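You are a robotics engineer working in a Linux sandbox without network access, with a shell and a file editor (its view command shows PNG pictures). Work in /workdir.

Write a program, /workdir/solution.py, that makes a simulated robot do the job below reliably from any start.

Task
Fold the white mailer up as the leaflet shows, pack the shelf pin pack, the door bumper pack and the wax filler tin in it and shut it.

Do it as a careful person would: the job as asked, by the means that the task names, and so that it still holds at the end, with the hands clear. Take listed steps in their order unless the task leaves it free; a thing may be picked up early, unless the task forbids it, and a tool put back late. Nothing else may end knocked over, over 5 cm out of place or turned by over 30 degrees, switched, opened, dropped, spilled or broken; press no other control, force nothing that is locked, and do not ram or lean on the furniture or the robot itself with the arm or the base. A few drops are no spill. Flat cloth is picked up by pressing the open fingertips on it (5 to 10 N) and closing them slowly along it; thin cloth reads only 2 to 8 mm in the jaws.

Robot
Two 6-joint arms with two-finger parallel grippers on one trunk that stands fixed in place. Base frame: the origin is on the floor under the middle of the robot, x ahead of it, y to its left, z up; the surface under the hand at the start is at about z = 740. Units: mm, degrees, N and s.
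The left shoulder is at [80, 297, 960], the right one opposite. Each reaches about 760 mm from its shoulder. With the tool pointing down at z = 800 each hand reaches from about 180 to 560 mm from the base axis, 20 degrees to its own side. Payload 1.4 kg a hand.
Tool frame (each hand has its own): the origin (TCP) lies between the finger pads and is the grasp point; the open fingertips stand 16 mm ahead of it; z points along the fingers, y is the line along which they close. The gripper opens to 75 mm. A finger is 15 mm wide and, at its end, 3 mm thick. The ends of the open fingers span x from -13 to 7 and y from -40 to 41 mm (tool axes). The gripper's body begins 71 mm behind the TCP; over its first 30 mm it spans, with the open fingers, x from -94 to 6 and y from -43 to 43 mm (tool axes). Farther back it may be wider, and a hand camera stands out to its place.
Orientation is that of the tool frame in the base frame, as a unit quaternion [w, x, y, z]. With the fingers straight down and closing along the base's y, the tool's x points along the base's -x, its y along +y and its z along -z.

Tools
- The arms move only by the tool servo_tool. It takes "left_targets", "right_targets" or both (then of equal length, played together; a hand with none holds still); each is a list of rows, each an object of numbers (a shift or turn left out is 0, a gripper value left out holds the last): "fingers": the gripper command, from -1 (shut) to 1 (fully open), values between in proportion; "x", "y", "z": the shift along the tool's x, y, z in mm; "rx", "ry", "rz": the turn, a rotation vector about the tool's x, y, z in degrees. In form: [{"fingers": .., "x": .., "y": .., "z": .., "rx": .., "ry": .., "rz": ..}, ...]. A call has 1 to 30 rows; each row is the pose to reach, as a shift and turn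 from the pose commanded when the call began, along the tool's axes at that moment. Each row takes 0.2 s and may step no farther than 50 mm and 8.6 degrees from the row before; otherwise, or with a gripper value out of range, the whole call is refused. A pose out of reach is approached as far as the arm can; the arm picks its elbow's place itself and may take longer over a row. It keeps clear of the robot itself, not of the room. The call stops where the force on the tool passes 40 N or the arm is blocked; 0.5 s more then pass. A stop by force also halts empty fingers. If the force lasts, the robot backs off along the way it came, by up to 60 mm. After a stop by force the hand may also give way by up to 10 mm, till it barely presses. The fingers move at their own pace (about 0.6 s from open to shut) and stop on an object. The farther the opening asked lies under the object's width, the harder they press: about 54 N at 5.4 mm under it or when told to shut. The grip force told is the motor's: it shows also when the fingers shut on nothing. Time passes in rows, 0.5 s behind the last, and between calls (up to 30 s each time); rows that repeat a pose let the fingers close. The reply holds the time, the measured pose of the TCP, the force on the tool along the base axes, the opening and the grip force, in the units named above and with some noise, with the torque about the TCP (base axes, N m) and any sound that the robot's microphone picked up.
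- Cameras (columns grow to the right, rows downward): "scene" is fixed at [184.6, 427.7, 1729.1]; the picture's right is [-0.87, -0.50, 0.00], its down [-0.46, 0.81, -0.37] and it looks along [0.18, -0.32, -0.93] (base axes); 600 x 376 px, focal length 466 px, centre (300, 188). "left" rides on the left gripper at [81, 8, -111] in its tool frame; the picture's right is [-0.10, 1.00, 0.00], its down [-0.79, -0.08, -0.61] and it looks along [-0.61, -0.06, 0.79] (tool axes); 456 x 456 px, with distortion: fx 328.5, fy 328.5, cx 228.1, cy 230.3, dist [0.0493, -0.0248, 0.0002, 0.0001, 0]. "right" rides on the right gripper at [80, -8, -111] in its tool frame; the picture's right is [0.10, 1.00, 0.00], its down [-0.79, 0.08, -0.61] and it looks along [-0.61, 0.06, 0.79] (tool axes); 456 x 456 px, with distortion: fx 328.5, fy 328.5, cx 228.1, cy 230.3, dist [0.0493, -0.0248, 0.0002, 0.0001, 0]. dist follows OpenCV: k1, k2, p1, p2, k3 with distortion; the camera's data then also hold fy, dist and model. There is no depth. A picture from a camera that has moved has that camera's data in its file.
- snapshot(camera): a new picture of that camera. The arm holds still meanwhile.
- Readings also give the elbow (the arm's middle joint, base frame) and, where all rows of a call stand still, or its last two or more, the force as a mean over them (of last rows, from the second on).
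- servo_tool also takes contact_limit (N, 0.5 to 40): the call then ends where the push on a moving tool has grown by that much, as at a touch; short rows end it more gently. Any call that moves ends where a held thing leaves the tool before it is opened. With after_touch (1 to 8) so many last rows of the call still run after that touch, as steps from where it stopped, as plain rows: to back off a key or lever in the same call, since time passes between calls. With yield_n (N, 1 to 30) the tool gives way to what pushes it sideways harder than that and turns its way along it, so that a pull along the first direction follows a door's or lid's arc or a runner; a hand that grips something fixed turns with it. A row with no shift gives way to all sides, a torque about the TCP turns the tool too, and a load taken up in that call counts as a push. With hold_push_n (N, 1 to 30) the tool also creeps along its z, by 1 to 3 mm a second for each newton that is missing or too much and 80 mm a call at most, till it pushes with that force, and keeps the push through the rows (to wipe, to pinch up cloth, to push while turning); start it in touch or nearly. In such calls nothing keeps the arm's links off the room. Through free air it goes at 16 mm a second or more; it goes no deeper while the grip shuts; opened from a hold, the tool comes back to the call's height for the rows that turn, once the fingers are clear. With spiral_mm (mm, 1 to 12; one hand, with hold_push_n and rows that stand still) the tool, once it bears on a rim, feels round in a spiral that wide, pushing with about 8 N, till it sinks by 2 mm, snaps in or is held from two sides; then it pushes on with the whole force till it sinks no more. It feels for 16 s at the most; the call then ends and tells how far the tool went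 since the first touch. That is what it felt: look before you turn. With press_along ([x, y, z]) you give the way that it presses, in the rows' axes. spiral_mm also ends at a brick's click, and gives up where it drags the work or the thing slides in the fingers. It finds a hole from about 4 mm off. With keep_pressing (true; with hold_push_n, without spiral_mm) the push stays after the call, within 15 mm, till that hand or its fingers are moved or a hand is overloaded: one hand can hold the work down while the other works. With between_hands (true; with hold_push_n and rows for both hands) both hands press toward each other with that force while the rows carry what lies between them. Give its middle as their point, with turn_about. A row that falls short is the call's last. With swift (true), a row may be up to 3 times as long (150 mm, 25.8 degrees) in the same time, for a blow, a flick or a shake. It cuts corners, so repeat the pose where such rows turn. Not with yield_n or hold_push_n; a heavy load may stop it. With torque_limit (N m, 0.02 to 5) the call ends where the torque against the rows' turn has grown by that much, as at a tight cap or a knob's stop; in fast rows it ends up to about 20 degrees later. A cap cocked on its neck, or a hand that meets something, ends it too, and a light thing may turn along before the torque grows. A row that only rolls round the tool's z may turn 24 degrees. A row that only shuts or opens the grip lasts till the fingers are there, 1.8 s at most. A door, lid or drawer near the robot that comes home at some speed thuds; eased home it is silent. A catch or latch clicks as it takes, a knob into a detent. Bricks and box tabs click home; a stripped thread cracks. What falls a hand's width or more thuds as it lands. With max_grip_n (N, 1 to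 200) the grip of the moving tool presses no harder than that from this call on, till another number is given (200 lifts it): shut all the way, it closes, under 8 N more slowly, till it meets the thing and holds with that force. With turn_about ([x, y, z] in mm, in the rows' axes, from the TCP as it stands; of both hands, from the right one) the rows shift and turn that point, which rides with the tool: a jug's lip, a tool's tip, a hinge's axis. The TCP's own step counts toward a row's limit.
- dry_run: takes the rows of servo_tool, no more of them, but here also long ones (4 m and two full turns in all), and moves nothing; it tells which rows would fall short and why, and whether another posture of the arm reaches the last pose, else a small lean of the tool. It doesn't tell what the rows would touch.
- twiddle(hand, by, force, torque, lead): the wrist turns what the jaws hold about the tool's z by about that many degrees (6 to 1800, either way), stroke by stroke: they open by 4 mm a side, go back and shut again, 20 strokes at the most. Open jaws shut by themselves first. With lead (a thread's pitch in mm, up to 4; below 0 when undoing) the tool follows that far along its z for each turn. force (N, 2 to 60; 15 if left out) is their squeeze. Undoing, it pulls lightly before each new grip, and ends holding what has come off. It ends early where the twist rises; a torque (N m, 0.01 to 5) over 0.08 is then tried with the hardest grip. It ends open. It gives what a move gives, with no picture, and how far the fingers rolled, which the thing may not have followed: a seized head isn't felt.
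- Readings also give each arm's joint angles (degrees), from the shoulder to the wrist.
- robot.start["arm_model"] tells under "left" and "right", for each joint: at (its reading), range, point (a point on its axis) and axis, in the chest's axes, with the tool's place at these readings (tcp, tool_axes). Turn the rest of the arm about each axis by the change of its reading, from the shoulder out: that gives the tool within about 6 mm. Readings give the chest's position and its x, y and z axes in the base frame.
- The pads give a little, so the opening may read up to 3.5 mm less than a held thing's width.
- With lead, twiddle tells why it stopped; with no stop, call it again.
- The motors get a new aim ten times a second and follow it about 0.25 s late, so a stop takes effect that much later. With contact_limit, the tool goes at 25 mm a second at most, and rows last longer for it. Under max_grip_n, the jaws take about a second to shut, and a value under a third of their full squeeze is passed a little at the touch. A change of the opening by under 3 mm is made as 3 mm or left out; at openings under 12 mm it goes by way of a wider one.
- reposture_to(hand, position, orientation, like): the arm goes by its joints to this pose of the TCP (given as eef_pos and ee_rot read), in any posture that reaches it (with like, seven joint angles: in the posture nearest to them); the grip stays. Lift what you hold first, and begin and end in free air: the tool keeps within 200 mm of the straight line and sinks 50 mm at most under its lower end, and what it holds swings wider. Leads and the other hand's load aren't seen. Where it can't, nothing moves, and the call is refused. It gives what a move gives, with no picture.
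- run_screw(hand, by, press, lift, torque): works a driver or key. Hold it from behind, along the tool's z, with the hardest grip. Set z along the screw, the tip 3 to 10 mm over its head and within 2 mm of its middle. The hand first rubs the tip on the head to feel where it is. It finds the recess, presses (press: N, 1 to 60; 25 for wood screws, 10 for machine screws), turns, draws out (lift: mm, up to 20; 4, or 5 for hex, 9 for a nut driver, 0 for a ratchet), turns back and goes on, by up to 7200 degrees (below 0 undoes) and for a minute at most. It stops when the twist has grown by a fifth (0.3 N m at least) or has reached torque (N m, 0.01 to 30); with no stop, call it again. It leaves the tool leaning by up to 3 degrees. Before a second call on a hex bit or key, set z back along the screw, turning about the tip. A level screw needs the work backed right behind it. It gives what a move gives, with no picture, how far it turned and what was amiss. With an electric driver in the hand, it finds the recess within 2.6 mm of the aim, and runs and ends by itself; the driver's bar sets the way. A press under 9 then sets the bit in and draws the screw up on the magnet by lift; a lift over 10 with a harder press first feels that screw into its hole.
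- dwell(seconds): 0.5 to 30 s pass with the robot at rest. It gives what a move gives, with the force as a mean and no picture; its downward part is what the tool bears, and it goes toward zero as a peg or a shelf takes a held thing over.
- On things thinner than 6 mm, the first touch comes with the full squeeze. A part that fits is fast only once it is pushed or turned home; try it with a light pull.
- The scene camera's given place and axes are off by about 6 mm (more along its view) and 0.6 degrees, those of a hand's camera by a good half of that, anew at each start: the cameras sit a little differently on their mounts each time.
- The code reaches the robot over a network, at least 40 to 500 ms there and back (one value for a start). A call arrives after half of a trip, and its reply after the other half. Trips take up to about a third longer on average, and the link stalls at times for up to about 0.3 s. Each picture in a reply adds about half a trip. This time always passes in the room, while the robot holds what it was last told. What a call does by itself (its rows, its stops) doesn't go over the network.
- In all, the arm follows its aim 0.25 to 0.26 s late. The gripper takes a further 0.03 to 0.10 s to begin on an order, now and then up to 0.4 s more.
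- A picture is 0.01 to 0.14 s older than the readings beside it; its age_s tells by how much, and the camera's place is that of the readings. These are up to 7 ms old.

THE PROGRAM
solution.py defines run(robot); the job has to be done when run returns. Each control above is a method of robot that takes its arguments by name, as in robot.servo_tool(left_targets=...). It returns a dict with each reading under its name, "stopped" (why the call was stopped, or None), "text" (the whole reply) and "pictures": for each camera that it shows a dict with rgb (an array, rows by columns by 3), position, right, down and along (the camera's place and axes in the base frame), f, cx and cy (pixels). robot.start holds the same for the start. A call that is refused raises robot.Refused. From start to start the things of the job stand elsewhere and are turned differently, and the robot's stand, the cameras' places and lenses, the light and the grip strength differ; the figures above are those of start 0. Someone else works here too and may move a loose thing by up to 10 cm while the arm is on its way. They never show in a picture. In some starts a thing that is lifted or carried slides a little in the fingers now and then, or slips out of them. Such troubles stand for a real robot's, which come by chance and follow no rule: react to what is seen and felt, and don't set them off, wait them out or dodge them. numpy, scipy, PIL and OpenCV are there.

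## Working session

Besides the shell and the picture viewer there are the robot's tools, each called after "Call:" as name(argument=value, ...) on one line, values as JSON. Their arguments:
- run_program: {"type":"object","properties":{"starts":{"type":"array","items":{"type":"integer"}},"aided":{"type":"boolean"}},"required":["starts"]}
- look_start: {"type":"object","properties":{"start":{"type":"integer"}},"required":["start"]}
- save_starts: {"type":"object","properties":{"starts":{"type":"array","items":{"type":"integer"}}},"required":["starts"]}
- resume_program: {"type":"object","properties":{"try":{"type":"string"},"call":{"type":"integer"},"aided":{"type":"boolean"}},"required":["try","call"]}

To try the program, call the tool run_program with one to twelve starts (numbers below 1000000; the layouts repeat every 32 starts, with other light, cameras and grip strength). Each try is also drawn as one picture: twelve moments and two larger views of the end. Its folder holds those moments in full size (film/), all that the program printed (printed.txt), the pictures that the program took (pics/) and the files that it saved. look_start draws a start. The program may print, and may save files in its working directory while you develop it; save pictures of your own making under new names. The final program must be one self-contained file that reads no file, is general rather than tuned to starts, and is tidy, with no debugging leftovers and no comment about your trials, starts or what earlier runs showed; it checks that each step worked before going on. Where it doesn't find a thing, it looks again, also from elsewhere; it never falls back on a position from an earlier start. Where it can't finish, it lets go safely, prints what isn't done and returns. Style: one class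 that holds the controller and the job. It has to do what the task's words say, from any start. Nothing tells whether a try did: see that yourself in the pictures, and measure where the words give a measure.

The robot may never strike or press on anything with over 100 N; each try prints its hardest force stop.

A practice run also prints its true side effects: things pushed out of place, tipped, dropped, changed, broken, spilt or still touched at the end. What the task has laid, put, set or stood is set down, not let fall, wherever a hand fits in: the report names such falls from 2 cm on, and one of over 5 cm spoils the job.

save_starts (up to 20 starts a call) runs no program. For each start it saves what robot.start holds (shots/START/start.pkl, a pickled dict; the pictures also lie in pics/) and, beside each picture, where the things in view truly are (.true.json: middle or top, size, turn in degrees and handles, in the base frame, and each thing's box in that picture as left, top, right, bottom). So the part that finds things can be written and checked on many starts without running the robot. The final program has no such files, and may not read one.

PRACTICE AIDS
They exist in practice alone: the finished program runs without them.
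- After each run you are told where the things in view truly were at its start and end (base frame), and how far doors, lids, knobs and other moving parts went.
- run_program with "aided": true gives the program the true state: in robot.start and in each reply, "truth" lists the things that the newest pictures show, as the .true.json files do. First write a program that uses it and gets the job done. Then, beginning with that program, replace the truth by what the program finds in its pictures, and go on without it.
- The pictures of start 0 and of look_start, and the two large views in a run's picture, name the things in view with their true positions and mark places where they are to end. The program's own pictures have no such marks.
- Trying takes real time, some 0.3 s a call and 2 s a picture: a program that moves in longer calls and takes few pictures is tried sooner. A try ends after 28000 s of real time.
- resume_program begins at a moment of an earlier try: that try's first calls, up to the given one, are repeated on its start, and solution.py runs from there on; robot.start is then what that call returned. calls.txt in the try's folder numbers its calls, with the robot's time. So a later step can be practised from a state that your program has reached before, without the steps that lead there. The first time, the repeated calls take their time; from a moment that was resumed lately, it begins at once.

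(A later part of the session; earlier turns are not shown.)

```bash
cd /workdir && cat src/e_pack.py src/f_lid.py
```

```text
    # ---------------------------------------------------------------- packing

    @staticmethod
    def clasp(x, y, way, lean, tilt=0):
        """Tool pose that holds a thing on the table at (x, y) and leans to the heading `way`."""
        return flat(x, y, way) @ shift(z=5 + abs(tilt) * 0.4) @ rx(tilt) @ shift(-lean / 6) @ tool(0, lean)

    def gate(self):
        """A pose beside the box from which the right hand gets both into it and round its lid."""
        return shift(z=110) @ self.clasp(385, -150, 195, 30)

    def fits(self, T, rise=55, margin=8):
        """Whether the right hand gets from the gate down to a pose without touching the mailer."""
        (low, room), (high, more) = self.reach(R, T), self.reach(R, shift(z=rise) @ T)
        return (min(room, more) > margin - 5 and headroom(T) > 18 and clearance({**self.q, R: low}) > margin
                and not self.touches(R, [low, *np.linspace(high, self.reach(R, self.gate())[0], 8)], margin))

    def clasps(self, name):
        """The (heading, lean) with which the right hand can take a thing, the easiest first."""
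        x, y, yaw = self.things[name]
        home = heading([60 - x, -300 - y])
        ways = home + np.arange(-80, 81, 20) if name == TIN else (yaw + 90, yaw - 90)
        options = [(way, lean) for way in ways for lean in range(0, 37, 6) if self.fits(self.clasp(x, y, way, lean))]
        return sorted(options, key=lambda option: abs(wrap(option[0] - home)) + abs(option[1] - 27))

    def holds(self, name):
        return abs(self.opening(R) - SIZES[name][0]) < 8

    def close_look(self, name, span=60):
        """Measures a thing's place with the hand's camera; tells whether it is about where it was."""
        before = self.things[name]
        if not self.sight(name, [self.shoot(R)], before[:2], span):
            self.move(R, self.gate(), by_joints=True)
            self.find(name)
            return False
        return norm(np.subtract(self.things[name], before)[:2]) < 15

    def pick(self, name, way, lean):
        """Takes a thing from the table to the gate; tells whether it arrived."""
        turned = self.things[name][2]
        self.travel({R: shift(z=55) @ self.clasp(*self.things[name][:2], way, lean)}, {R: 75}, height=55)
        if not self.close_look(name):
            return False
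        x, y, yaw = self.things[name]
        T = self.clasp(x, y, way + (wrap(2 * (yaw - turned)) / 2 if name != TIN else 0), lean)
        if not self.fits(T, margin=0):
            return False
        self.move(R, shift(z=24) @ T, gap=SIZES[name][0] + 24)
        self.settle(R)
        self.move(R, T, step=8, wait=1)
        self.grip(R, 18)
        self.note('gripped', R)
        self.load = (name, T)
        self.move(R, shift(z=55) @ T, step=15)
        if self.holds(name):
            self.move(R, self.gate(), by_joints=True, step=24)
        return self.holds(name)

    def put(self, name, T, height):
        """Sets the held thing down from a height; tells whether it was still held then."""
        self.move(R, shift(z=height) @ T, by_joints=True, step=24)
        self.settle(R)
        if not self.holds(name):
            return False
        self.move(R, shift(z=10) @ T, step=14)
        self.move(R, T, step=4, wait=1)
        self.note('down', R)
        held, self.load = self.holds(name), None
        self.fingers(R, SIZES[name][0] + 9, 3)
        self.move(R, shift(z=height) @ T, step=18)
        return held

    def free_spot(self, name, outlines, lean):
        """The nearest place right of the mailer where a thing is out of the way and in easy reach. It
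        is set down there with the hand at some lean or, with none, slid there."""
        start, shoulder = np.array(self.things[name][:2]), np.array([60, -300])
        others = [other[:2] for key, other in self.things.items() if key != name]

        def merit(p):
            room = [norm(p - np.array(other)) - 35 for other in others]
            room += [norm(np.linspace(start, p, 12) - other).min() - 10 for other in others if lean is None]
            return min(*room, room_at(p, outlines), 55) - norm(p - start) / 100 - max(0, norm(p - shoulder) - 470) / 6

        spots = product(np.arange(max(self.near + 45, 260), 570, 10.0), np.arange(max(self.right, -180), -30, 10.0))
        for spot in sorted(spots, key=merit, reverse=True):
            if all(self.fits(self.clasp(*spot, heading(shoulder - spot), k)) for k in (24, 30, lean or 24)):
                return spot
        raise Trouble(f'there is no room for the {name}')

    def draw(self, name, spot):
        """Pulls a thing toward a spot with the shut fingers, hooked over its far edge if they reach it."""
        start, (width, length, height) = np.array(self.things[name][:2]), SIZES[name]
        way, home = spot - start, heading((60, -300) - start)
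        slant = 0 if name == TIN else heading(way) - self.things[name][2]
        edge = 0.5 / max(abs(cos(slant)) / width, abs(sin(slant)) / length)
        poses = (shift(*start - beyond * unit(way), TABLE + height - under) @ tool(home + aside + roll, lean, home + aside)
                 for beyond, under in ((edge + 7, 4), (edge - 8, 0), (0, 0), (-10, 0))
                 for lean in (20, 32, 44, 52, 58, 63, 5, -15) for aside in (0, 20, 40) for roll in (0, 85, -85))
        T = next((T for T in poses if all(self.fits(shift(*way * k / 5) @ T, 18) for k in range(6))), None)
        if T is None:
            raise Trouble(f'the {name} lies out of reach')
        self.travel({R: shift(z=18) @ T}, {R: 0}, height=height + 14, max_grip_n=20)
        if self.close_look(name) and norm(self.things[name][:2] - start) < 10:
            self.move(R, T, step=5)
            self.press(R, 4)
            self.note('hooked', R)
            self.move(R, shift(*way) @ T, force=(*2.6 * unit(way), -4), step=12, wait=1)
            self.note('drawn', R)
            self.relax(R)
            self.move(R, shift(*-6 * unit(way), 45) @ self.aim(R))

    def fetch(self, name, outlines):
        """Brings a thing to a spot clear of some outlines, turned for an easy grip; tells the spot."""
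        options = self.clasps(name)
        spot = self.free_spot(name, outlines, max(options[0][1], 12) if options else None)
        self.note(f'fetch {name} to {spot} by {options[:1]}')
        if not options:
            self.draw(name, spot)
        elif self.pick(name, *options[0]):
            self.put(name, self.clasp(*spot, heading([60 - spot[0], -300 - spot[1]]), max(options[0][1], 12)), 55)
        self.move(R, self.gate(), gap=75, by_joints=True, step=42, swing=8)
        self.find(name)
        return spot

    def inside(self, name):
        return (abs(apply(inv(self.box), (*self.things[name][:2], 0))[:2]) < (85, 60)).all()

    def pack(self, name):
        x, y, way, (least, most), tilt = BERTHS[name]
        for _ in range(8):
            options = [option for option in self.clasps(name) if least - 6 <= option[1] <= most + 6]
            if not options:
                self.fetch(name, self.footprint(self.box))
                continue
            grasp = min(options, key=lambda option: abs(option[1] - np.clip(option[1], least, most)))
            self.note(f'{name} {grasp}')
            if self.pick(name, *grasp):
                self.look()
                T = shift(z=3.5) @ self.clasp(*apply(self.box, (x, y, 0))[:2], unflat(self.box)[2] + way,
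                                              np.clip(grasp[1], least, most), tilt)
                beside = shift(-25, -150, 95) @ T
                self.move(R, beside, by_joints=True, step=24)
                done = self.put(name, T, 95)
                seen = self.sight(name, [self.shoot(R)], apply(T, TIP)[:2], 40)
                self.move(R, beside)
                if done or (seen and self.inside(name)):
                    self.move(R, self.gate(), by_joints=True, step=42, swing=8)
                    return self.things.pop(name)
            self.move(R, self.gate(), gap=75, by_joints=True, step=42, swing=8)
            self.find(name)
            if self.inside(name):
                return self.things.pop(name)
        raise Trouble(f'the {name} does not get into the mailer')

    def step_pack(self):
        self.travel({R: self.gate()}, {R: 75})
        self.look(R)
        self.find(*self.things)
        for name in [name for name in SIZES if name in self.things]:
            self.pack(name)
            self.report()

    # ---------------------------------------------------------------- shutting

    def pin(self, hand):
        """Holds the box down with shut fingers laid on the front end of a side wall."""
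        def at(rise=0.0):
            side = 90 + 105 * SIGN[hand]
            return self.box @ shift(-80 * SIGN[hand], -34, 69 + rise) @ tool(side + 80 * SIGN[hand], 58, side)

        if norm(self.force[hand]):
            return
        self.approach(hand, lambda: at(14), 0, max_grip_n=20)
        self.move(hand, at(10))
        self.settle(hand)
        self.move(hand, at(), step=5)
        self.press(hand, 9)
        self.note('pinned', hand)

    def fold_wing(self, hand):
        name = hand + ' wing'

        def at(a, back=0.0):
            H = self.hinge(name)
            up = np.sign(H[2, 1])
            return H @ ry(-a) @ shift(36, up * 82) @ rx(-90 * up) @ tool(0, 38) @ shift(z=-back)

        self.approach(hand, lambda: at(self.angle[name], 45), 40, 185, name)
        self.move(hand, at(self.angle[name]), step=10)
        self.take(hand, 35)
        self.move(hand, [at(a) for a in np.linspace(self.angle[name], 153, 24)[1:]], swing=7, wait=1)
        self.note('over', hand)
        self.dwell(8)
        self.move(hand, [at(a) for a in np.linspace(153, 92, 10)[1:]], swing=7)
        self.let_go(hand, 24)
        self.bent(name, 89, 6)
        self.look(hand)

    def step_wings(self):
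        self.doubt.setdefault('lid', 3)
        for hand, other in ((R, L), (L, R)):
            if self.angle[hand + ' wing'] >= 82:
                continue
            self.take_wall(hand)
            x, y, yaw = {L: (378, 30, -95), R: (372, -12, -81)}[hand]
            self.carry([hand], [(max(x, self.near + 42), y, yaw)])
            self.let_go(hand, 30, 40)
            self.move(hand, shift(0, 60 * SIGN[hand], 20) @ self.aim(hand))
            self.look(hand, doubt=8)
            self.pin(other)
            for _ in range(3):
                if self.angle[hand + ' wing'] < 82:
                    self.fold_wing(hand)
            if self.angle[hand + ' wing'] < 82:
                raise Trouble(f'the {hand} wing does not stay in')
            if hand == R:
                self.park(R, L)

    def step_tuck(self):
        def at(lid, a, back=0.0, along=0):
            H = self.hinge('tuck', {**self.angle, 'lid': lid})
            return self.across(H, (38 + back) * cos(a), (38 + back) * sin(a), a - 90, along, 40)

        if self.angle['tuck'] > 35:
            return
        self.pin(R)
        self.approach(L, lambda: at(self.angle['lid'], self.angle['tuck'], 14, -100), 50, height=215)
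        lid, start = self.angle['lid'], self.angle['tuck']
        self.move(L, at(lid, start), step=14)
        self.take(L, 35)
        self.move(L, [at(*stage) for stage in np.linspace((lid, start), (-14, 90), 16)[1:]], wait=1)
        self.note('over', L)
        self.dwell(7)
        self.move(L, [at(*stage) for stage in np.linspace((-14, 90), (3, 47), 7)[1:]])
        self.fingers(L, 30)
        self.move(L, at(3, 47, 28))
        self.bent('lid', 0, 4)
        self.bent('tuck', 46, 8)
        self.look(L, R)
        self.move(L, shift(-20, 0, 25) @ self.aim(L))
        if self.angle['tuck'] <= 35:
            raise Trouble('the tuck takes no crease')

    def jaws(self, lid, bend, depth, slack=0.0, reach=34):
        """Tool pose and opening with one fingertip on the tuck and the other behind the lid,
        `depth` under their crease."""
        near, far = apply(ry(-bend), (reach, 0, -1.5))[::2], np.array([-depth, -1.5 - slack])
        H = self.hinge('tuck', {**self.angle, 'lid': lid})
        return self.across(H, *near, heading(far - near), 0, 32, norm(far - near) / 2), norm(far - near)

    def thumb(self, lid, tilt=0, gap=58):
        """Tool pose with one fingertip on the lid and the other free before it."""
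        H = self.hinge('tuck', {**self.angle, 'lid': lid})
        return self.across(H, -36, -1.5, tilt - lid - 90, 0, 32, -gap / 2)

    def lower_lid(self):
        """Clamps the tuck under the lid between the fingers and leads it down behind the front wall."""
        def follow(down, *stages):
            poses, gaps = zip(*(self.jaws(max(angle, lid), *rest) for angle, *rest in stages))
            self.move(L, list(poses), gap=list(gaps), force=(0, 0, -down), step=5, swing=3, wait=1)
            self.note(f'{stages[-1]}', L)

        self.pin(R)
        lid, bend = self.angle['lid'], self.angle['tuck']
        first = (lid, bend, -34 * cos(bend), 12)
        T, gap = self.jaws(*first)
        self.travel({L: shift(-50, 0, 40) @ T}, {L: gap}, 215, max_grip_n=40)
        self.move(L, [shift(-20, 0, 32) @ T, shift(z=14) @ T])
        self.settle(L)
        follow(0, first, (14, bend + 8, -34 * cos(bend + 8), 11))
        closing = [(18, 72, -10, 10), (18, 90, 0, 8), (18, 105, 11, 5), (18, 120, 23, 2), (18, 135, 35), (18, 140, 36)]
        follow(2, *(stage for stage in closing if stage[1] > min(bend + 8, 130)))
        follow(2, (26, 132, 36), (36, 124, 36))
        self.travel({R: shift(0, -60, 30) @ self.aim(R)}, height=85)
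        follow(3, (50, 118, 36), (62, 115, 36))
        follow(3, (74, 112, 36))
        T = self.aim(L)
        self.close_in({L: T}, (6, 6, 12))
        self.note('closed in', L)
        lead = self.aim(L) @ inv(T)
        self.bent('lid', 50)
        self.bent('tuck', 76)
        self.move(L, [lead @ self.thumb(75, 25, 48), lead @ self.thumb(76, 10)], gap=[48, 58], step=4, swing=3, wait=1)
        self.note('released', L)
        self.move(L, [lead @ self.thumb(82), lead @ self.thumb(90)], step=4, swing=3, wait=1)

    def step_lid(self):
        """Shuts the lid and presses it home."""
        if self.angle['lid'] < 62:
            self.lower_lid()
        else:
            self.approach(L, lambda: shift(z=25) @ self.thumb(self.angle['lid']), 58, 150)
            self.move(L, [self.thumb(self.angle['lid']), self.thumb(90)], step=4, swing=3, wait=1)
        self.note('down', L)
        self.press(L, 7, 5)
        self.press(L, 15, 6)
        self.note('pressed', L)
        self.move(L, shift(z=70) @ self.aim(L), force=(0, 0, 0), step=8)
        self.park(R)
        self.bent('lid', 90, 6)
        self.bent('tuck', 88, 2)
        self.measure(L, 'lid')
        self.park(L)
        if self.angle['lid'] < 85:
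            raise Trouble('the lid does not stay shut')

    # ---------------------------------------------------------------- the job

    def withdraw(self):
        """Sets down or lets go of what the hands hold and takes them aside."""
        self.told = dict.fromkeys(SIGN)
        for hand in SIGN:
            with suppress(Trouble):
                self.relax(hand)
        if self.load and self.gap[R] == 0 and self.holds(self.load[0]):
            with suppress(Trouble):
                self.move(R, [self.raised(self.aim(R), 100), self.gate()], by_joints=True, step=24)
                self.put(*self.load, 55)
        self.load = None
        for hand in SIGN:
            if norm((self.aim(hand) - self.aside(hand))[:3, 3]) > 20:
                with suppress(Trouble):
                    self.let_go(hand, min(75, self.opening(hand) + 22))
                with suppress(Trouble):
                    self.move(hand, self.raised(self.aim(hand), 120))
                self.travel({hand: self.aside(hand)}, height=0)

    def recover(self):
        """Finds out anew how the mailer and the things lie."""
        self.withdraw()
        if self.left:
            self.doubt = dict.fromkeys(self.doubt, 20)
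            self.look(doubt=12)
            with suppress(Trouble):
                self.measure(L if self.box[1, 3] > 0 else R, *self.doubt)
            self.withdraw()

    def attempt(self, step):
        """Carries out a step, anew if it meets with trouble."""
        for tries in range(1, 4):
            try:
                if tries > 1:
                    self.recover()
                return step()
            except (Trouble, self.robot.Refused) as trouble:
                self.troubled(trouble)
                if tries == 3:
                    raise

    def run(self):
        """Takes the steps in their order. If one fails for good, lets go and tells what is not done."""
        steps = [(self.step_calibrate, 'find the blank and the things'),
                 (self.step_clear, 'make room'),
                 (self.step_turn, 'turn the blank'),
                 (self.step_front, 'raise the front wall'),
                 (self.step_carry, 'bring the blank before both hands'),
                 (self.step_front_ears, 'fold the front ears in'),
                 (self.step_crease_sides, 'crease the sides'),
                 (self.step_back_ears, 'fold the back ears in'),
                 (self.step_left_side, 'raise the back wall and lock the left side'),
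                 (self.step_right_side, 'lock the right side'),
                 (self.step_pack, 'pack the things'),
                 (self.step_wings, "fold the lid's wings in"),
                 (self.step_tuck, 'crease the tuck'),
                 (self.step_lid, 'shut the lid')]
        for k, (step, _) in enumerate(steps):
            try:
                self.attempt(step)
            except (Trouble, self.robot.Refused) as trouble:
                with suppress(Trouble, self.robot.Refused):
                    self.withdraw()
                print(f'Gave up: {trouble}. Not done: {", ".join(words for _, words in steps[k:])}.')
                return
        print('The mailer is folded, packed and shut.')


def run(robot):
    Job(robot).run()
```

```bash
cd /workdir && cat src/c_vision.py
```

```text
    # ---------------------------------------------------------------- seeing

    def develop(self, camera, picture):
        """Frees a picture of its distortion and marks where the arms hide the view."""
        f, centre = picture['f'], np.array([picture['cx'], picture['cy']])
        lens = np.array([[f, 0, centre[0]], [0, picture.get('fy', f), centre[1]], [0, 0, 1]])
        ideal = np.array([[f, 0, centre[0]], [0, f, centre[1]], [0, 0, 1]])
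        size = np.array(picture['rgb'].shape[1::-1])
        maps = cv2.initUndistortRectifyMap(lens, np.array(picture.get('dist', [0] * 5), float), None, ideal, size, cv2.CV_32FC1)
        rgb = cv2.remap(np.asarray(picture['rgb'], np.float32), *maps, cv2.INTER_CUBIC, borderMode=cv2.BORDER_REPLICATE)
        rgb = np.maximum(cv2.GaussianBlur(rgb, (0, 0), 0.6), 0)
        shot = SimpleNamespace(camera=camera, f=f, centre=centre, size=size, rgb=rgb, given=self.given(picture),
                               light=np.log(rgb[..., 2] * 0.5 + rgb[..., 1] * 0.5 + 15), wobble=np.zeros(6))
        if camera in SIGN:
            shot.q = self.joints(camera, shot.given @ inv(self.bracket[camera]))
        free = np.zeros(rgb.shape[:2], np.uint8)
        free[(maps[0] > 1) & (maps[1] > 1) & (maps[0] < size[0] - 2) & (maps[1] < size[1] - 2)] = 1
        for hand in SIGN:
            parts = arm_parts(self.limbs(hand, shot.q if hand == camera else self.joints(hand)), self.opening(hand))
            for corners in parts[-3:] if hand == camera else parts:
                uv, depth = pixels(shot, self.viewpoint(shot), corners)
                if depth.max() > 40:
                    cv2.fillConvexPoly(free, cv2.convexHull(uv.astype(np.int32)), 0)
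        shot.free = cv2.erode(free, np.ones((7, 7)))
        return shot

    @staticmethod
    def given(picture):
        axes = np.c_[picture['right'], picture['down'], picture['along']]
        return pose(Rotation.from_matrix(axes).as_matrix(), picture['position'])

    def shoot(self, camera):
        return self.develop(camera, self.robot.snapshot(camera=camera)['pictures'][camera])

    def viewpoint(self, shot):
        """The camera's pose for a picture, with all that is known of its errors."""
        name = shot.camera
        T = self.place(name, shot.q) @ self.bracket[name] if name in SIGN else shot.given
        return T @ awry(self.error[name]) @ awry(shot.wobble)

    def frames(self):
        """For each panel, the move from its place in the flat blank to where it is."""
        return np.array([self.panel(name) for name in NAMES]) @ UNFOLD

    def match(self, shots, doubt, reach):
        """Sets the mailer's edges against the pictures. Tells for each point its panel, how it moves
        with each unknown, the steps of brightness near it, and how near the camera is."""
        frames, found = self.frames(), []
        for i, shot in enumerate(shots):
            camera = self.viewpoint(shot)
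            owner, place, slope = visible_edges(frames, shot, camera)
            if not len(owner):
                continue
            wrench, blocks = np.c_[slope, np.radians(np.cross(place, slope))], []
            for key, sigma in doubt.items():
                twists = np.zeros((len(sigma), 6))
                if key in ('box', shot.camera, i) or key in PANELS:
                    for k, change in enumerate(np.eye(len(sigma)) * 1e-3):
                        before = self.panel(key if key in PANELS else 'floor')
                        self.nudge(shots, key, change)
                        D = camera @ inv(self.viewpoint(shot)) @ self.panel(key if key in PANELS else 'floor') @ inv(before)
                        self.nudge(shots, key, -change)
                        twists[k] = np.r_[D[:3, 3], turn_of(D)] * 1e3
                blocks.append(wrench @ twists.T * (CARRIES[key][owner, None] if key in PANELS else 1))
            off, clear, free = steps_near(shot, pixels(shot, camera, place)[0], unit(slope @ camera[:3, :2]), reach)
            found.append([a[free] for a in (owner, np.hstack(blocks), off, clear, norm(place - camera[:3, 3]))])
        if not found:
            raise Trouble('the mailer is out of sight')
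        return [np.concatenate(parts) for parts in zip(*found)]

    def nudge(self, shots, key, change):
        if key == 'box':
            self.box = flat(*(unflat(self.box) + change))
        elif key in PANELS:
            self.angle[key] += change[0]
        elif key in self.error:
            self.error[key] += change
            self.stand.update({key: self.footing(key)} if key in SIGN else {})
        else:
            shots[key].wobble += change

    def fit(self, shots, doubt, search=True):
        """Adjusts the unknowns, each known so far to within its doubt, till the mailer's edges fall on
        those in the pictures. Tells the doubt that is left and the share of edges that were found."""
        doubt = {key: np.atleast_1d(np.array(sigma, float)) for key, sigma in doubt.items()}
        ends = np.cumsum([len(sigma) for sigma in doubt.values()])
        where = {key: slice(end - len(sigma), end) for (key, sigma), end in zip(doubt.items(), ends)}
        sigma = np.hstack(list(doubt.values()))
        moved = np.hstack([shots[key].wobble if isinstance(key, int) else self.error.get(key, 0 * doubt[key]) for key in doubt])
        spread = sigma.copy()
        for key in ['box'] + [name for name in NAMES if doubt.get(name, 0) > 2.5] if search else []:
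            part, size = where[key], doubt[key]
            if key == 'box':
                grid, starts, spread[part] = np.array(list(product(np.linspace(-2.6, 2.6, 19), repeat=3))) * size, [0], size / 7
            else:
                n = int(size[0] * 0.3 + 0.5)
                grid, starts, spread[part] = np.arange(-4, 4.1)[:, None], 8 * np.arange(-n, n + 1), 0.6
            best = (-np.inf, None)
            for start in starts:
                self.nudge(shots, key, start + 0 * size)
                owner, J, off, clear, _ = self.match(shots, doubt, 60 if key == 'box' else 30)
                self.nudge(shots, key, -start + 0 * size)
                use = np.ones(len(J), bool) if key == 'box' else CARRIES[key][owner]
                J, off, clear = J[use], off[use], clear[use]
                width = np.sqrt(1 + J ** 2 @ spread ** 2)[:, None]
                table = (clear[..., None] * np.exp(-0.5 * ((np.arange(-64, 65) - off[..., None]) / width[..., None]) ** 2)).max(1)
                index = np.clip(J[:, part] @ grid.T + 64.5, 0, 128).astype(int)
                score = np.take_along_axis(table / np.sqrt(width), index, 1).sum(0) - 0.5 * (((start + grid) / size) ** 2).sum(1)
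                best = max(best, (score.max(), start + grid[score.argmax()]), key=lambda choice: choice[0])
            self.nudge(shots, key, best[1])
            moved[part] += best[1]
        for loose in (1, 0.4, 0.1):
            owner, J, off, clear, distance = self.match(shots, doubt, 30 if loose == 1 else 12)
            change, rows = np.zeros(len(sigma)), np.arange(len(J))
            width = np.sqrt(J ** 2 @ spread ** 2) * loose * search + 1 + 2 * loose
            for share in (1, 1, 0.8, 0.6, 0.5):
                miss = off - (J @ change)[:, None]
                weights = clear / (1 + (miss / np.maximum(width * share, 1)[:, None]) ** 2) ** 2
                pick = weights.argmax(1)
                weight = weights[rows, pick] / np.maximum(width * share / 2, 1)
                information = J.T @ (J * weight[:, None]) + np.diag(sigma ** -2)
                change = np.linalg.solve(information, J.T @ (weight * off[rows, pick]) - moved / sigma ** 2)
            moved += change
            for key, part in where.items():
                self.nudge(shots, key, change[part])
        left = np.sqrt(np.diag(np.linalg.inv(information)))
        met = ((abs(miss) < 2) & (clear > 0.1)).any(1)
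        return SimpleNamespace(left={key: left[part] for key, part in where.items()}, owner=owner, met=met, distance=distance)

    def bent(self, name, angle, doubt=12):
        self.angle[name], self.doubt[name] = angle, doubt

    def look(self, *hands, doubt=5):
        """Measures the mailer's place and its flaps' angles with the scene camera and those of some hands."""
        self.study([self.shoot(camera) for camera in ('scene', *hands)], doubt)

    def study(self, shots, doubt):
        """Fits the mailer to pictures; searches round its last place if it matches poorly there."""
        box, angle, fits = self.box, dict(self.angle), []
        wobbles = {i: WOBBLE if shot.camera in SIGN else WOBBLE * (2, 2, 4, 0.3, 0.3, 0.3) for i, shot in enumerate(shots)}
        for handicap in (0, 0.12):
            if handicap:
                self.scan(shots, unflat(box)[2] + np.arange(-45, 46, 3), 110 + 3 * doubt)
            found = self.fit(shots, {'box': (doubt, doubt, 0.4 * doubt), **wobbles, **self.doubt})
            fits.append((found.met.sum() / max(70, len(found.met)) - handicap, found, self.box, self.angle))
            self.box, self.angle = box, dict(angle)
            if fits[-1][0] > 0.6:
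                break
            for shot in shots:
                shot.wobble[:] = 0
        share, found, *place = max(fits, key=lambda fit: fit[0])
        if share < 0.38:
            raise Trouble('the mailer is not to be seen')
        self.box, self.angle = place
        for name in self.doubt:
            afar = 0.25 if self.doubt[name] > 4 and 'ear' not in name else 0
            weight = CARRIES[name][found.owner] * np.where(found.distance < 400, 1, afar)
            if weight @ found.met > max(8, 0.65 * weight.sum()) and found.left[name][0] < 1.5:
                self.doubt[name] = 2
            else:
                self.angle[name] = angle[name]
        self.found = found

    def measure(self, hand, *names):
        """Looks till the angles of these flaps are known, also from other places."""
        self.look(hand)
        for name in names:
            for view in ((0, 0), (70, 20, 90), (-70, 20, -90), (0, 35)):
                middle = apply(self.panel(name), (*np.mean(PANELS[name][2], 0), 0))
                if self.doubt[name] > 4 and self.face(hand, middle, 130, *view):
                    self.look(hand)
            if self.doubt[name] > 4:
                raise Trouble(f'the {name} flap is not to be seen')

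    def approach(self, hand, goal, gap, height=100, flap=None, doubt=5, **options):
        """Goes to the pose that `goal` tells and looks from there, above all at one flap; goes again
        if the mailer is found elsewhere."""
        if flap:
            self.doubt[flap] = max(self.doubt[flap], 8) if flap in self.doubt else 1
        for _ in range(3):
            T = goal()
            self.travel({hand: T}, {hand: gap}, height, **options)
            self.look(hand, doubt=doubt)
            if norm(apply(goal(), TIP) - apply(T, TIP)) < 10 and norm(turn_of(inv(T) @ goal())) < 10:
                return
        raise Trouble('the mailer does not stay in its place')

    def scan(self, shots, yaws, span=900):
        """Looks for the mailer's outline within a span of its last place, in pictures laid flat on the table."""
        x, y = np.meshgrid(np.arange(0, 900, 4.0), np.arange(-400, 700, 4.0))
        field, best = np.zeros((2, *x.shape), np.float32), (-np.inf, None)
        for shot in shots:
            uv, depth = pixels(shot, self.viewpoint(shot), np.dstack([x, y, 0 * x + TABLE + 2]))
            uv = uv.astype(np.float32)
            light = cv2.GaussianBlur(cv2.remap(shot.light, uv, None, cv2.INTER_LINEAR), (0, 0), 0.7)
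            fall = -np.array(np.gradient(light))[::-1]
            free = cv2.erode(cv2.remap(shot.free, uv, None, cv2.INTER_NEAREST), np.ones((3, 3))) * (depth > 30)
            field += fall / np.hypot(np.hypot(*fall), 0.06) * free
        field = [cv2.GaussianBlur(part, (0, 0), 1) for part in field]
        camera, place = self.viewpoint(shots[0]), unflat(self.box)[:2]
        whole = SimpleNamespace(f=shots[0].f, centre=np.array([2000, 2000]), size=np.array([4000, 4000]))
        for yaw in yaws:
            self.box = flat(*place, yaw)
            _, points, slope = visible_edges(self.frames(), whole, camera)
            sight = points - camera[:3, 3]
            cells = ((points + sight * ((TABLE + 2 - points[:, 2]) / sight[:, 2])[:, None])[:, :2] - place) / 4 + 90.5
            stencil = np.zeros((181, 181, 2), np.float32)
            np.add.at(stencil, tuple(np.clip(cells, 0, 180).astype(int).T[::-1]), unit(slope[:, :2]))
            score = sum(cv2.filter2D(field[k], -1, stencil[..., k], borderType=cv2.BORDER_CONSTANT) for k in (0, 1))
            score *= np.hypot(x - place[0], y - place[1]) < span
            best = max(best, (score.max(), (x.flat[score.argmax()], y.flat[score.argmax()], yaw)), key=lambda choice: choice[0])
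        self.box = flat(*best[1])

    def face(self, hand, target, distance, roll=0, lean=0, toward=0):
        """Takes a hand to where, that far from a point, its camera has it in free view; tells whether it got there.
        It rolls and leans as told, counted from the way to the shoulder, and leans on as the reach calls for."""
        home = heading(np.array([60, 300 * SIGN[hand]]) - target[:2])
        top = max(apply(self.panel(name), (max(outline)[0], 0, 0))[2] for name, (_, _, outline) in PANELS.items()) - TABLE
        for more in sorted(range(-24, 61, 6), key=abs):
            T = shift(*target) @ rz(home) @ ry(more) @ tool(roll, lean, toward) @ shift(distance * 0.3 - 36, 0, -distance)
            q, room = self.reach(hand, T)
            if (room > 10 and clearance({**self.q, hand: q}) > 20 and headroom(T) > 50 and T[2, 3] > TABLE + 0.6 * distance
                    and T[0, 3] > 190 and not self.touches(hand, np.linspace(self.q[hand], q, 6)[2:], 20)):
                with suppress(Trouble):
                    self.travel({hand: T}, height=min(top + 65, 110))
                    return True
                break
        return False

    def survey(self, hand):
        """Pictures of the flat blank from many postures."""
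        spots = apply(self.box, cuboid((-110, 110), (-62, 62, 140), [3]))
        spots = sorted(spots, key=lambda p: norm(p[:2] - (60, 300 * SIGN[hand])))
        views = ((270, 0), (130, 80), (190, 20, 28, 90), (110, 0, 36), (190, -20, 28, -90), (130, -80), (90, -20))
        return [self.shoot(hand) for i, view in enumerate(views) if self.face(hand, spots[i % 3], *view)]

    def register(self, shot):
        """Shifts a picture's viewpoint till it agrees with the blank; tells whether it shows enough of it."""
        box, camera = self.box, self.viewpoint(shot)
        self.fit([shot], {'box': (12, 12, 4), 0: (3, 3, 6, 1.5, 1.5, 1.5)})
        found = self.fit([shot], {'box': (3, 3, 1), 0: (6, 6, 9, 3, 3, 3)}, search=False)
        D = inv(camera) @ box @ inv(self.box) @ self.viewpoint(shot)
        self.box, shot.wobble = box, np.r_[D[:3, 3], turn_of(D)]
        return found.met.sum() > max(40, 0.75 * len(found.met))

    def adjust(self, shots):
        """Finds the errors of the arms and cameras from pictures of the flat blank, leaving out
        pictures that don't agree with the rest; tells whether enough of them do."""
        shots = [shot for shot in shots if self.register(shot)]
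        arm = (2.5, 2.5, 2.5, 0.35, 0.35, 0.35, 0.7, 0.6, 0.6, 2.5, 2, 3, 4, 4, 4, 0.3, 0.3, 0.01)
        while min(sum(shot.camera == hand for shot in shots) for hand in SIGN) >= 4:
            self.fit(shots, {'box': (30, 30, 5), 'scene': (5, 5, 9, 0.5, 0.5, 0.5), L: arm, R: arm,
                             **dict.fromkeys(range(len(shots)), WOBBLE)}, search=False)
            odd = [norm(shot.wobble / WOBBLE) for shot in shots]
            if max(odd) < 6:
                return True
            del shots[np.argmax(odd)]
        return False

    def calibrate(self):
        """Finds the blank and learns from pictures of it how the arms and cameras truly stand; tells the pictures."""
        first = self.develop('scene', self.robot.start['pictures']['scene'])
        self.park(L, R)
        for _ in range(3):
            shots = [self.shoot('scene')]
            self.scan([first, *shots], range(-180, 180, 4))
            self.study(shots, 5)
            before = self.box
            for hand in SIGN:
                shots += self.survey(hand)
                self.park(hand)
            first = self.shoot('scene')
            self.study([first], 5)
            shots[0].wobble[:] = 0
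            if norm(unflat(self.box) - unflat(before)) < 2 and self.adjust(shots):
                return shots
        raise Trouble('the pictures of the blank do not agree')

    def table_edge(self, shots):
        """How far ahead the table begins: the farthest long edge that runs across before the robot."""
        x, y = np.meshgrid(np.arange(150, 410, 2.0), np.arange(-560, 500, 4.0))
        points, steps, seen = np.dstack([x, y, 0 * x + TABLE]), 0, 30
        for shot in shots:
            camera = self.viewpoint(shot)
            uv, depth = pixels(shot, camera, points)
            free = cv2.remap(shot.free, uv.astype(np.float32), None, cv2.INTER_NEAREST) * (depth > 30)
            free *= pierce(self.frames(), camera[:3, 3], points.reshape(-1, 3)).max(0).reshape(x.shape) < 0
            free = cv2.erode(free, np.ones((3, 9)))[:, 3:-3]
            level = np.log(cv2.remap(shot.rgb, uv.astype(np.float32), None, cv2.INTER_LINEAR) + 8)
            steps += (np.clip(norm(level[:, 6:] - level[:, :-6]) / 0.2 - 0.4, 0, 1) * free).sum(0)
            seen += free.sum(0)
        share = steps / seen
        return x[0, 3:-3][share >= min(0.68, share.max())].max() - 4

    def tint(self, name, shot, middle, cells, size):
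        """The picture laid flat at the height of a thing's top: its hues, how much of that thing's colour
        they hold, and where nothing hides the view."""
        steps = (np.arange(2 * cells + 1) - cells) * size
        points = np.dstack([*np.meshgrid(middle[0] + steps, middle[1] + steps), np.full((len(steps),) * 2, TABLE + SIZES[name][2])])
        camera = self.viewpoint(shot)
        uv, depth = pixels(shot, camera, points)
        free = cv2.remap(shot.free, uv.astype(np.float32), None, cv2.INTER_NEAREST) * (depth > 30) > 0
        free &= pierce(self.frames(), camera[:3, 3], points.reshape(-1, 3)).max(0).reshape(free.shape) < 0
        level = np.log(cv2.remap(shot.rgb, uv.astype(np.float32), None, cv2.INTER_LINEAR) + 8)
        hue = level[..., ::2] - level[..., 1:2]
        hue = (hue - (np.median(hue[free], 0) if free.any() else 0)) @ rz(HUES[name][0])[:2, :2]
        return hue, (np.maximum(hue[..., 0] - 1.5 * abs(hue[..., 1]), 0) * free).astype(np.float32), free.astype(np.float32)

    def spot(self, name, shot, middle, span):
        """Looks for a thing within a span of a place. Tells how well the best find matches, and its (x, y, yaw)."""
        width, length, height = SIZES[name]
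        eye, best = self.viewpoint(shot)[:3, 3], (0, None)
        blobs = cv2.GaussianBlur(np.minimum(self.tint(name, shot, middle, span // 4, 4.0)[1], 0.45), (0, 0), 3.5)
        blobs[:, middle[0] + 4 * (np.arange(len(blobs)) - span // 4) < self.near + 10] = 0
        peaks = np.argwhere((blobs == cv2.dilate(blobs, np.ones((11, 11)))) & (blobs > 0.06))
        for peak in sorted(peaks, key=lambda peak: -blobs[tuple(peak)])[:6]:
            near = middle + (peak[::-1] - span // 4) * 4.0
            hue, tint, free = self.tint(name, shot, near, 75, 1.0)
            core = np.s_[55:96, 55:96]
            tint = np.minimum(tint / max(0.16, 0.7 * np.percentile(tint[core], 85)), 1)
            likeness = np.clip((HUES[name][1] - abs(heading((hue * tint[..., None] ** 2)[core].sum((0, 1))))) / 5, 0, 1)
            foot = (eye[:2] - near) * height / (eye[2] - TABLE)
            for yaw in ([0] if name == TIN else range(0, 180, 2)) if likeness else []:
                if name == TIN:
                    outline = 21 * np.c_[cos(np.arange(0, 360, 15)), sin(np.arange(0, 360, 15))]
                else:
                    top = apply(rz(yaw), cuboid((-width / 2, width / 2), (-length / 2, length / 2), [0]))[:, :2]
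                    outline = np.r_[top, top * (1 - height / (eye[2] - TABLE)) + foot]
                inside = np.zeros((131, 131), np.float32)
                cv2.fillConvexPoly(inside, cv2.convexHull(((outline + 65) * 16).astype(np.int32)), 1, shift=4)
                stencil = (3 * inside - 2 * cv2.dilate(inside, np.ones((7, 7)))) / inside.sum()
                score = cv2.filter2D((tint - 0.25) * free, -1, stencil, borderType=cv2.BORDER_CONSTANT)[50:101, 50:101]
                row, column = np.unravel_index(score.argmax(), score.shape)
                best = max(best, (score.max() * likeness, (near[0] + column - 25, near[1] + row - 25, yaw)),
                           key=lambda choice: choice[0])
        return best

    def sight(self, name, shots, middle=(480, -40), span=360):
        """Notes the place of a thing if the pictures show it; tells whether they do."""
        score, place = max((self.spot(name, shot, np.array(middle), span) for shot in shots), key=lambda find: find[0])
        seen = score > (0.3 if span > 100 else 0.18)
        if seen:
            self.things[name] = place
        return seen

    def find(self, *names):
        """Looks all over the table for things, also from other places."""
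        known = [self.things[name][:2] for name in names if name in self.things]
        for target in (None, *known, (400, -130), (600, -130), (450, -250), (300, -80), (450, 50), (680, -40)):
            if target is None or self.face(R, np.array([*target, TABLE]), 220):
                shots = [self.shoot('scene'), self.shoot(R)]
                names = [name for name in names if not self.sight(name, shots)]
                if not names:
                    return
        raise Trouble(f'the {names[0]} is not to be seen')
```

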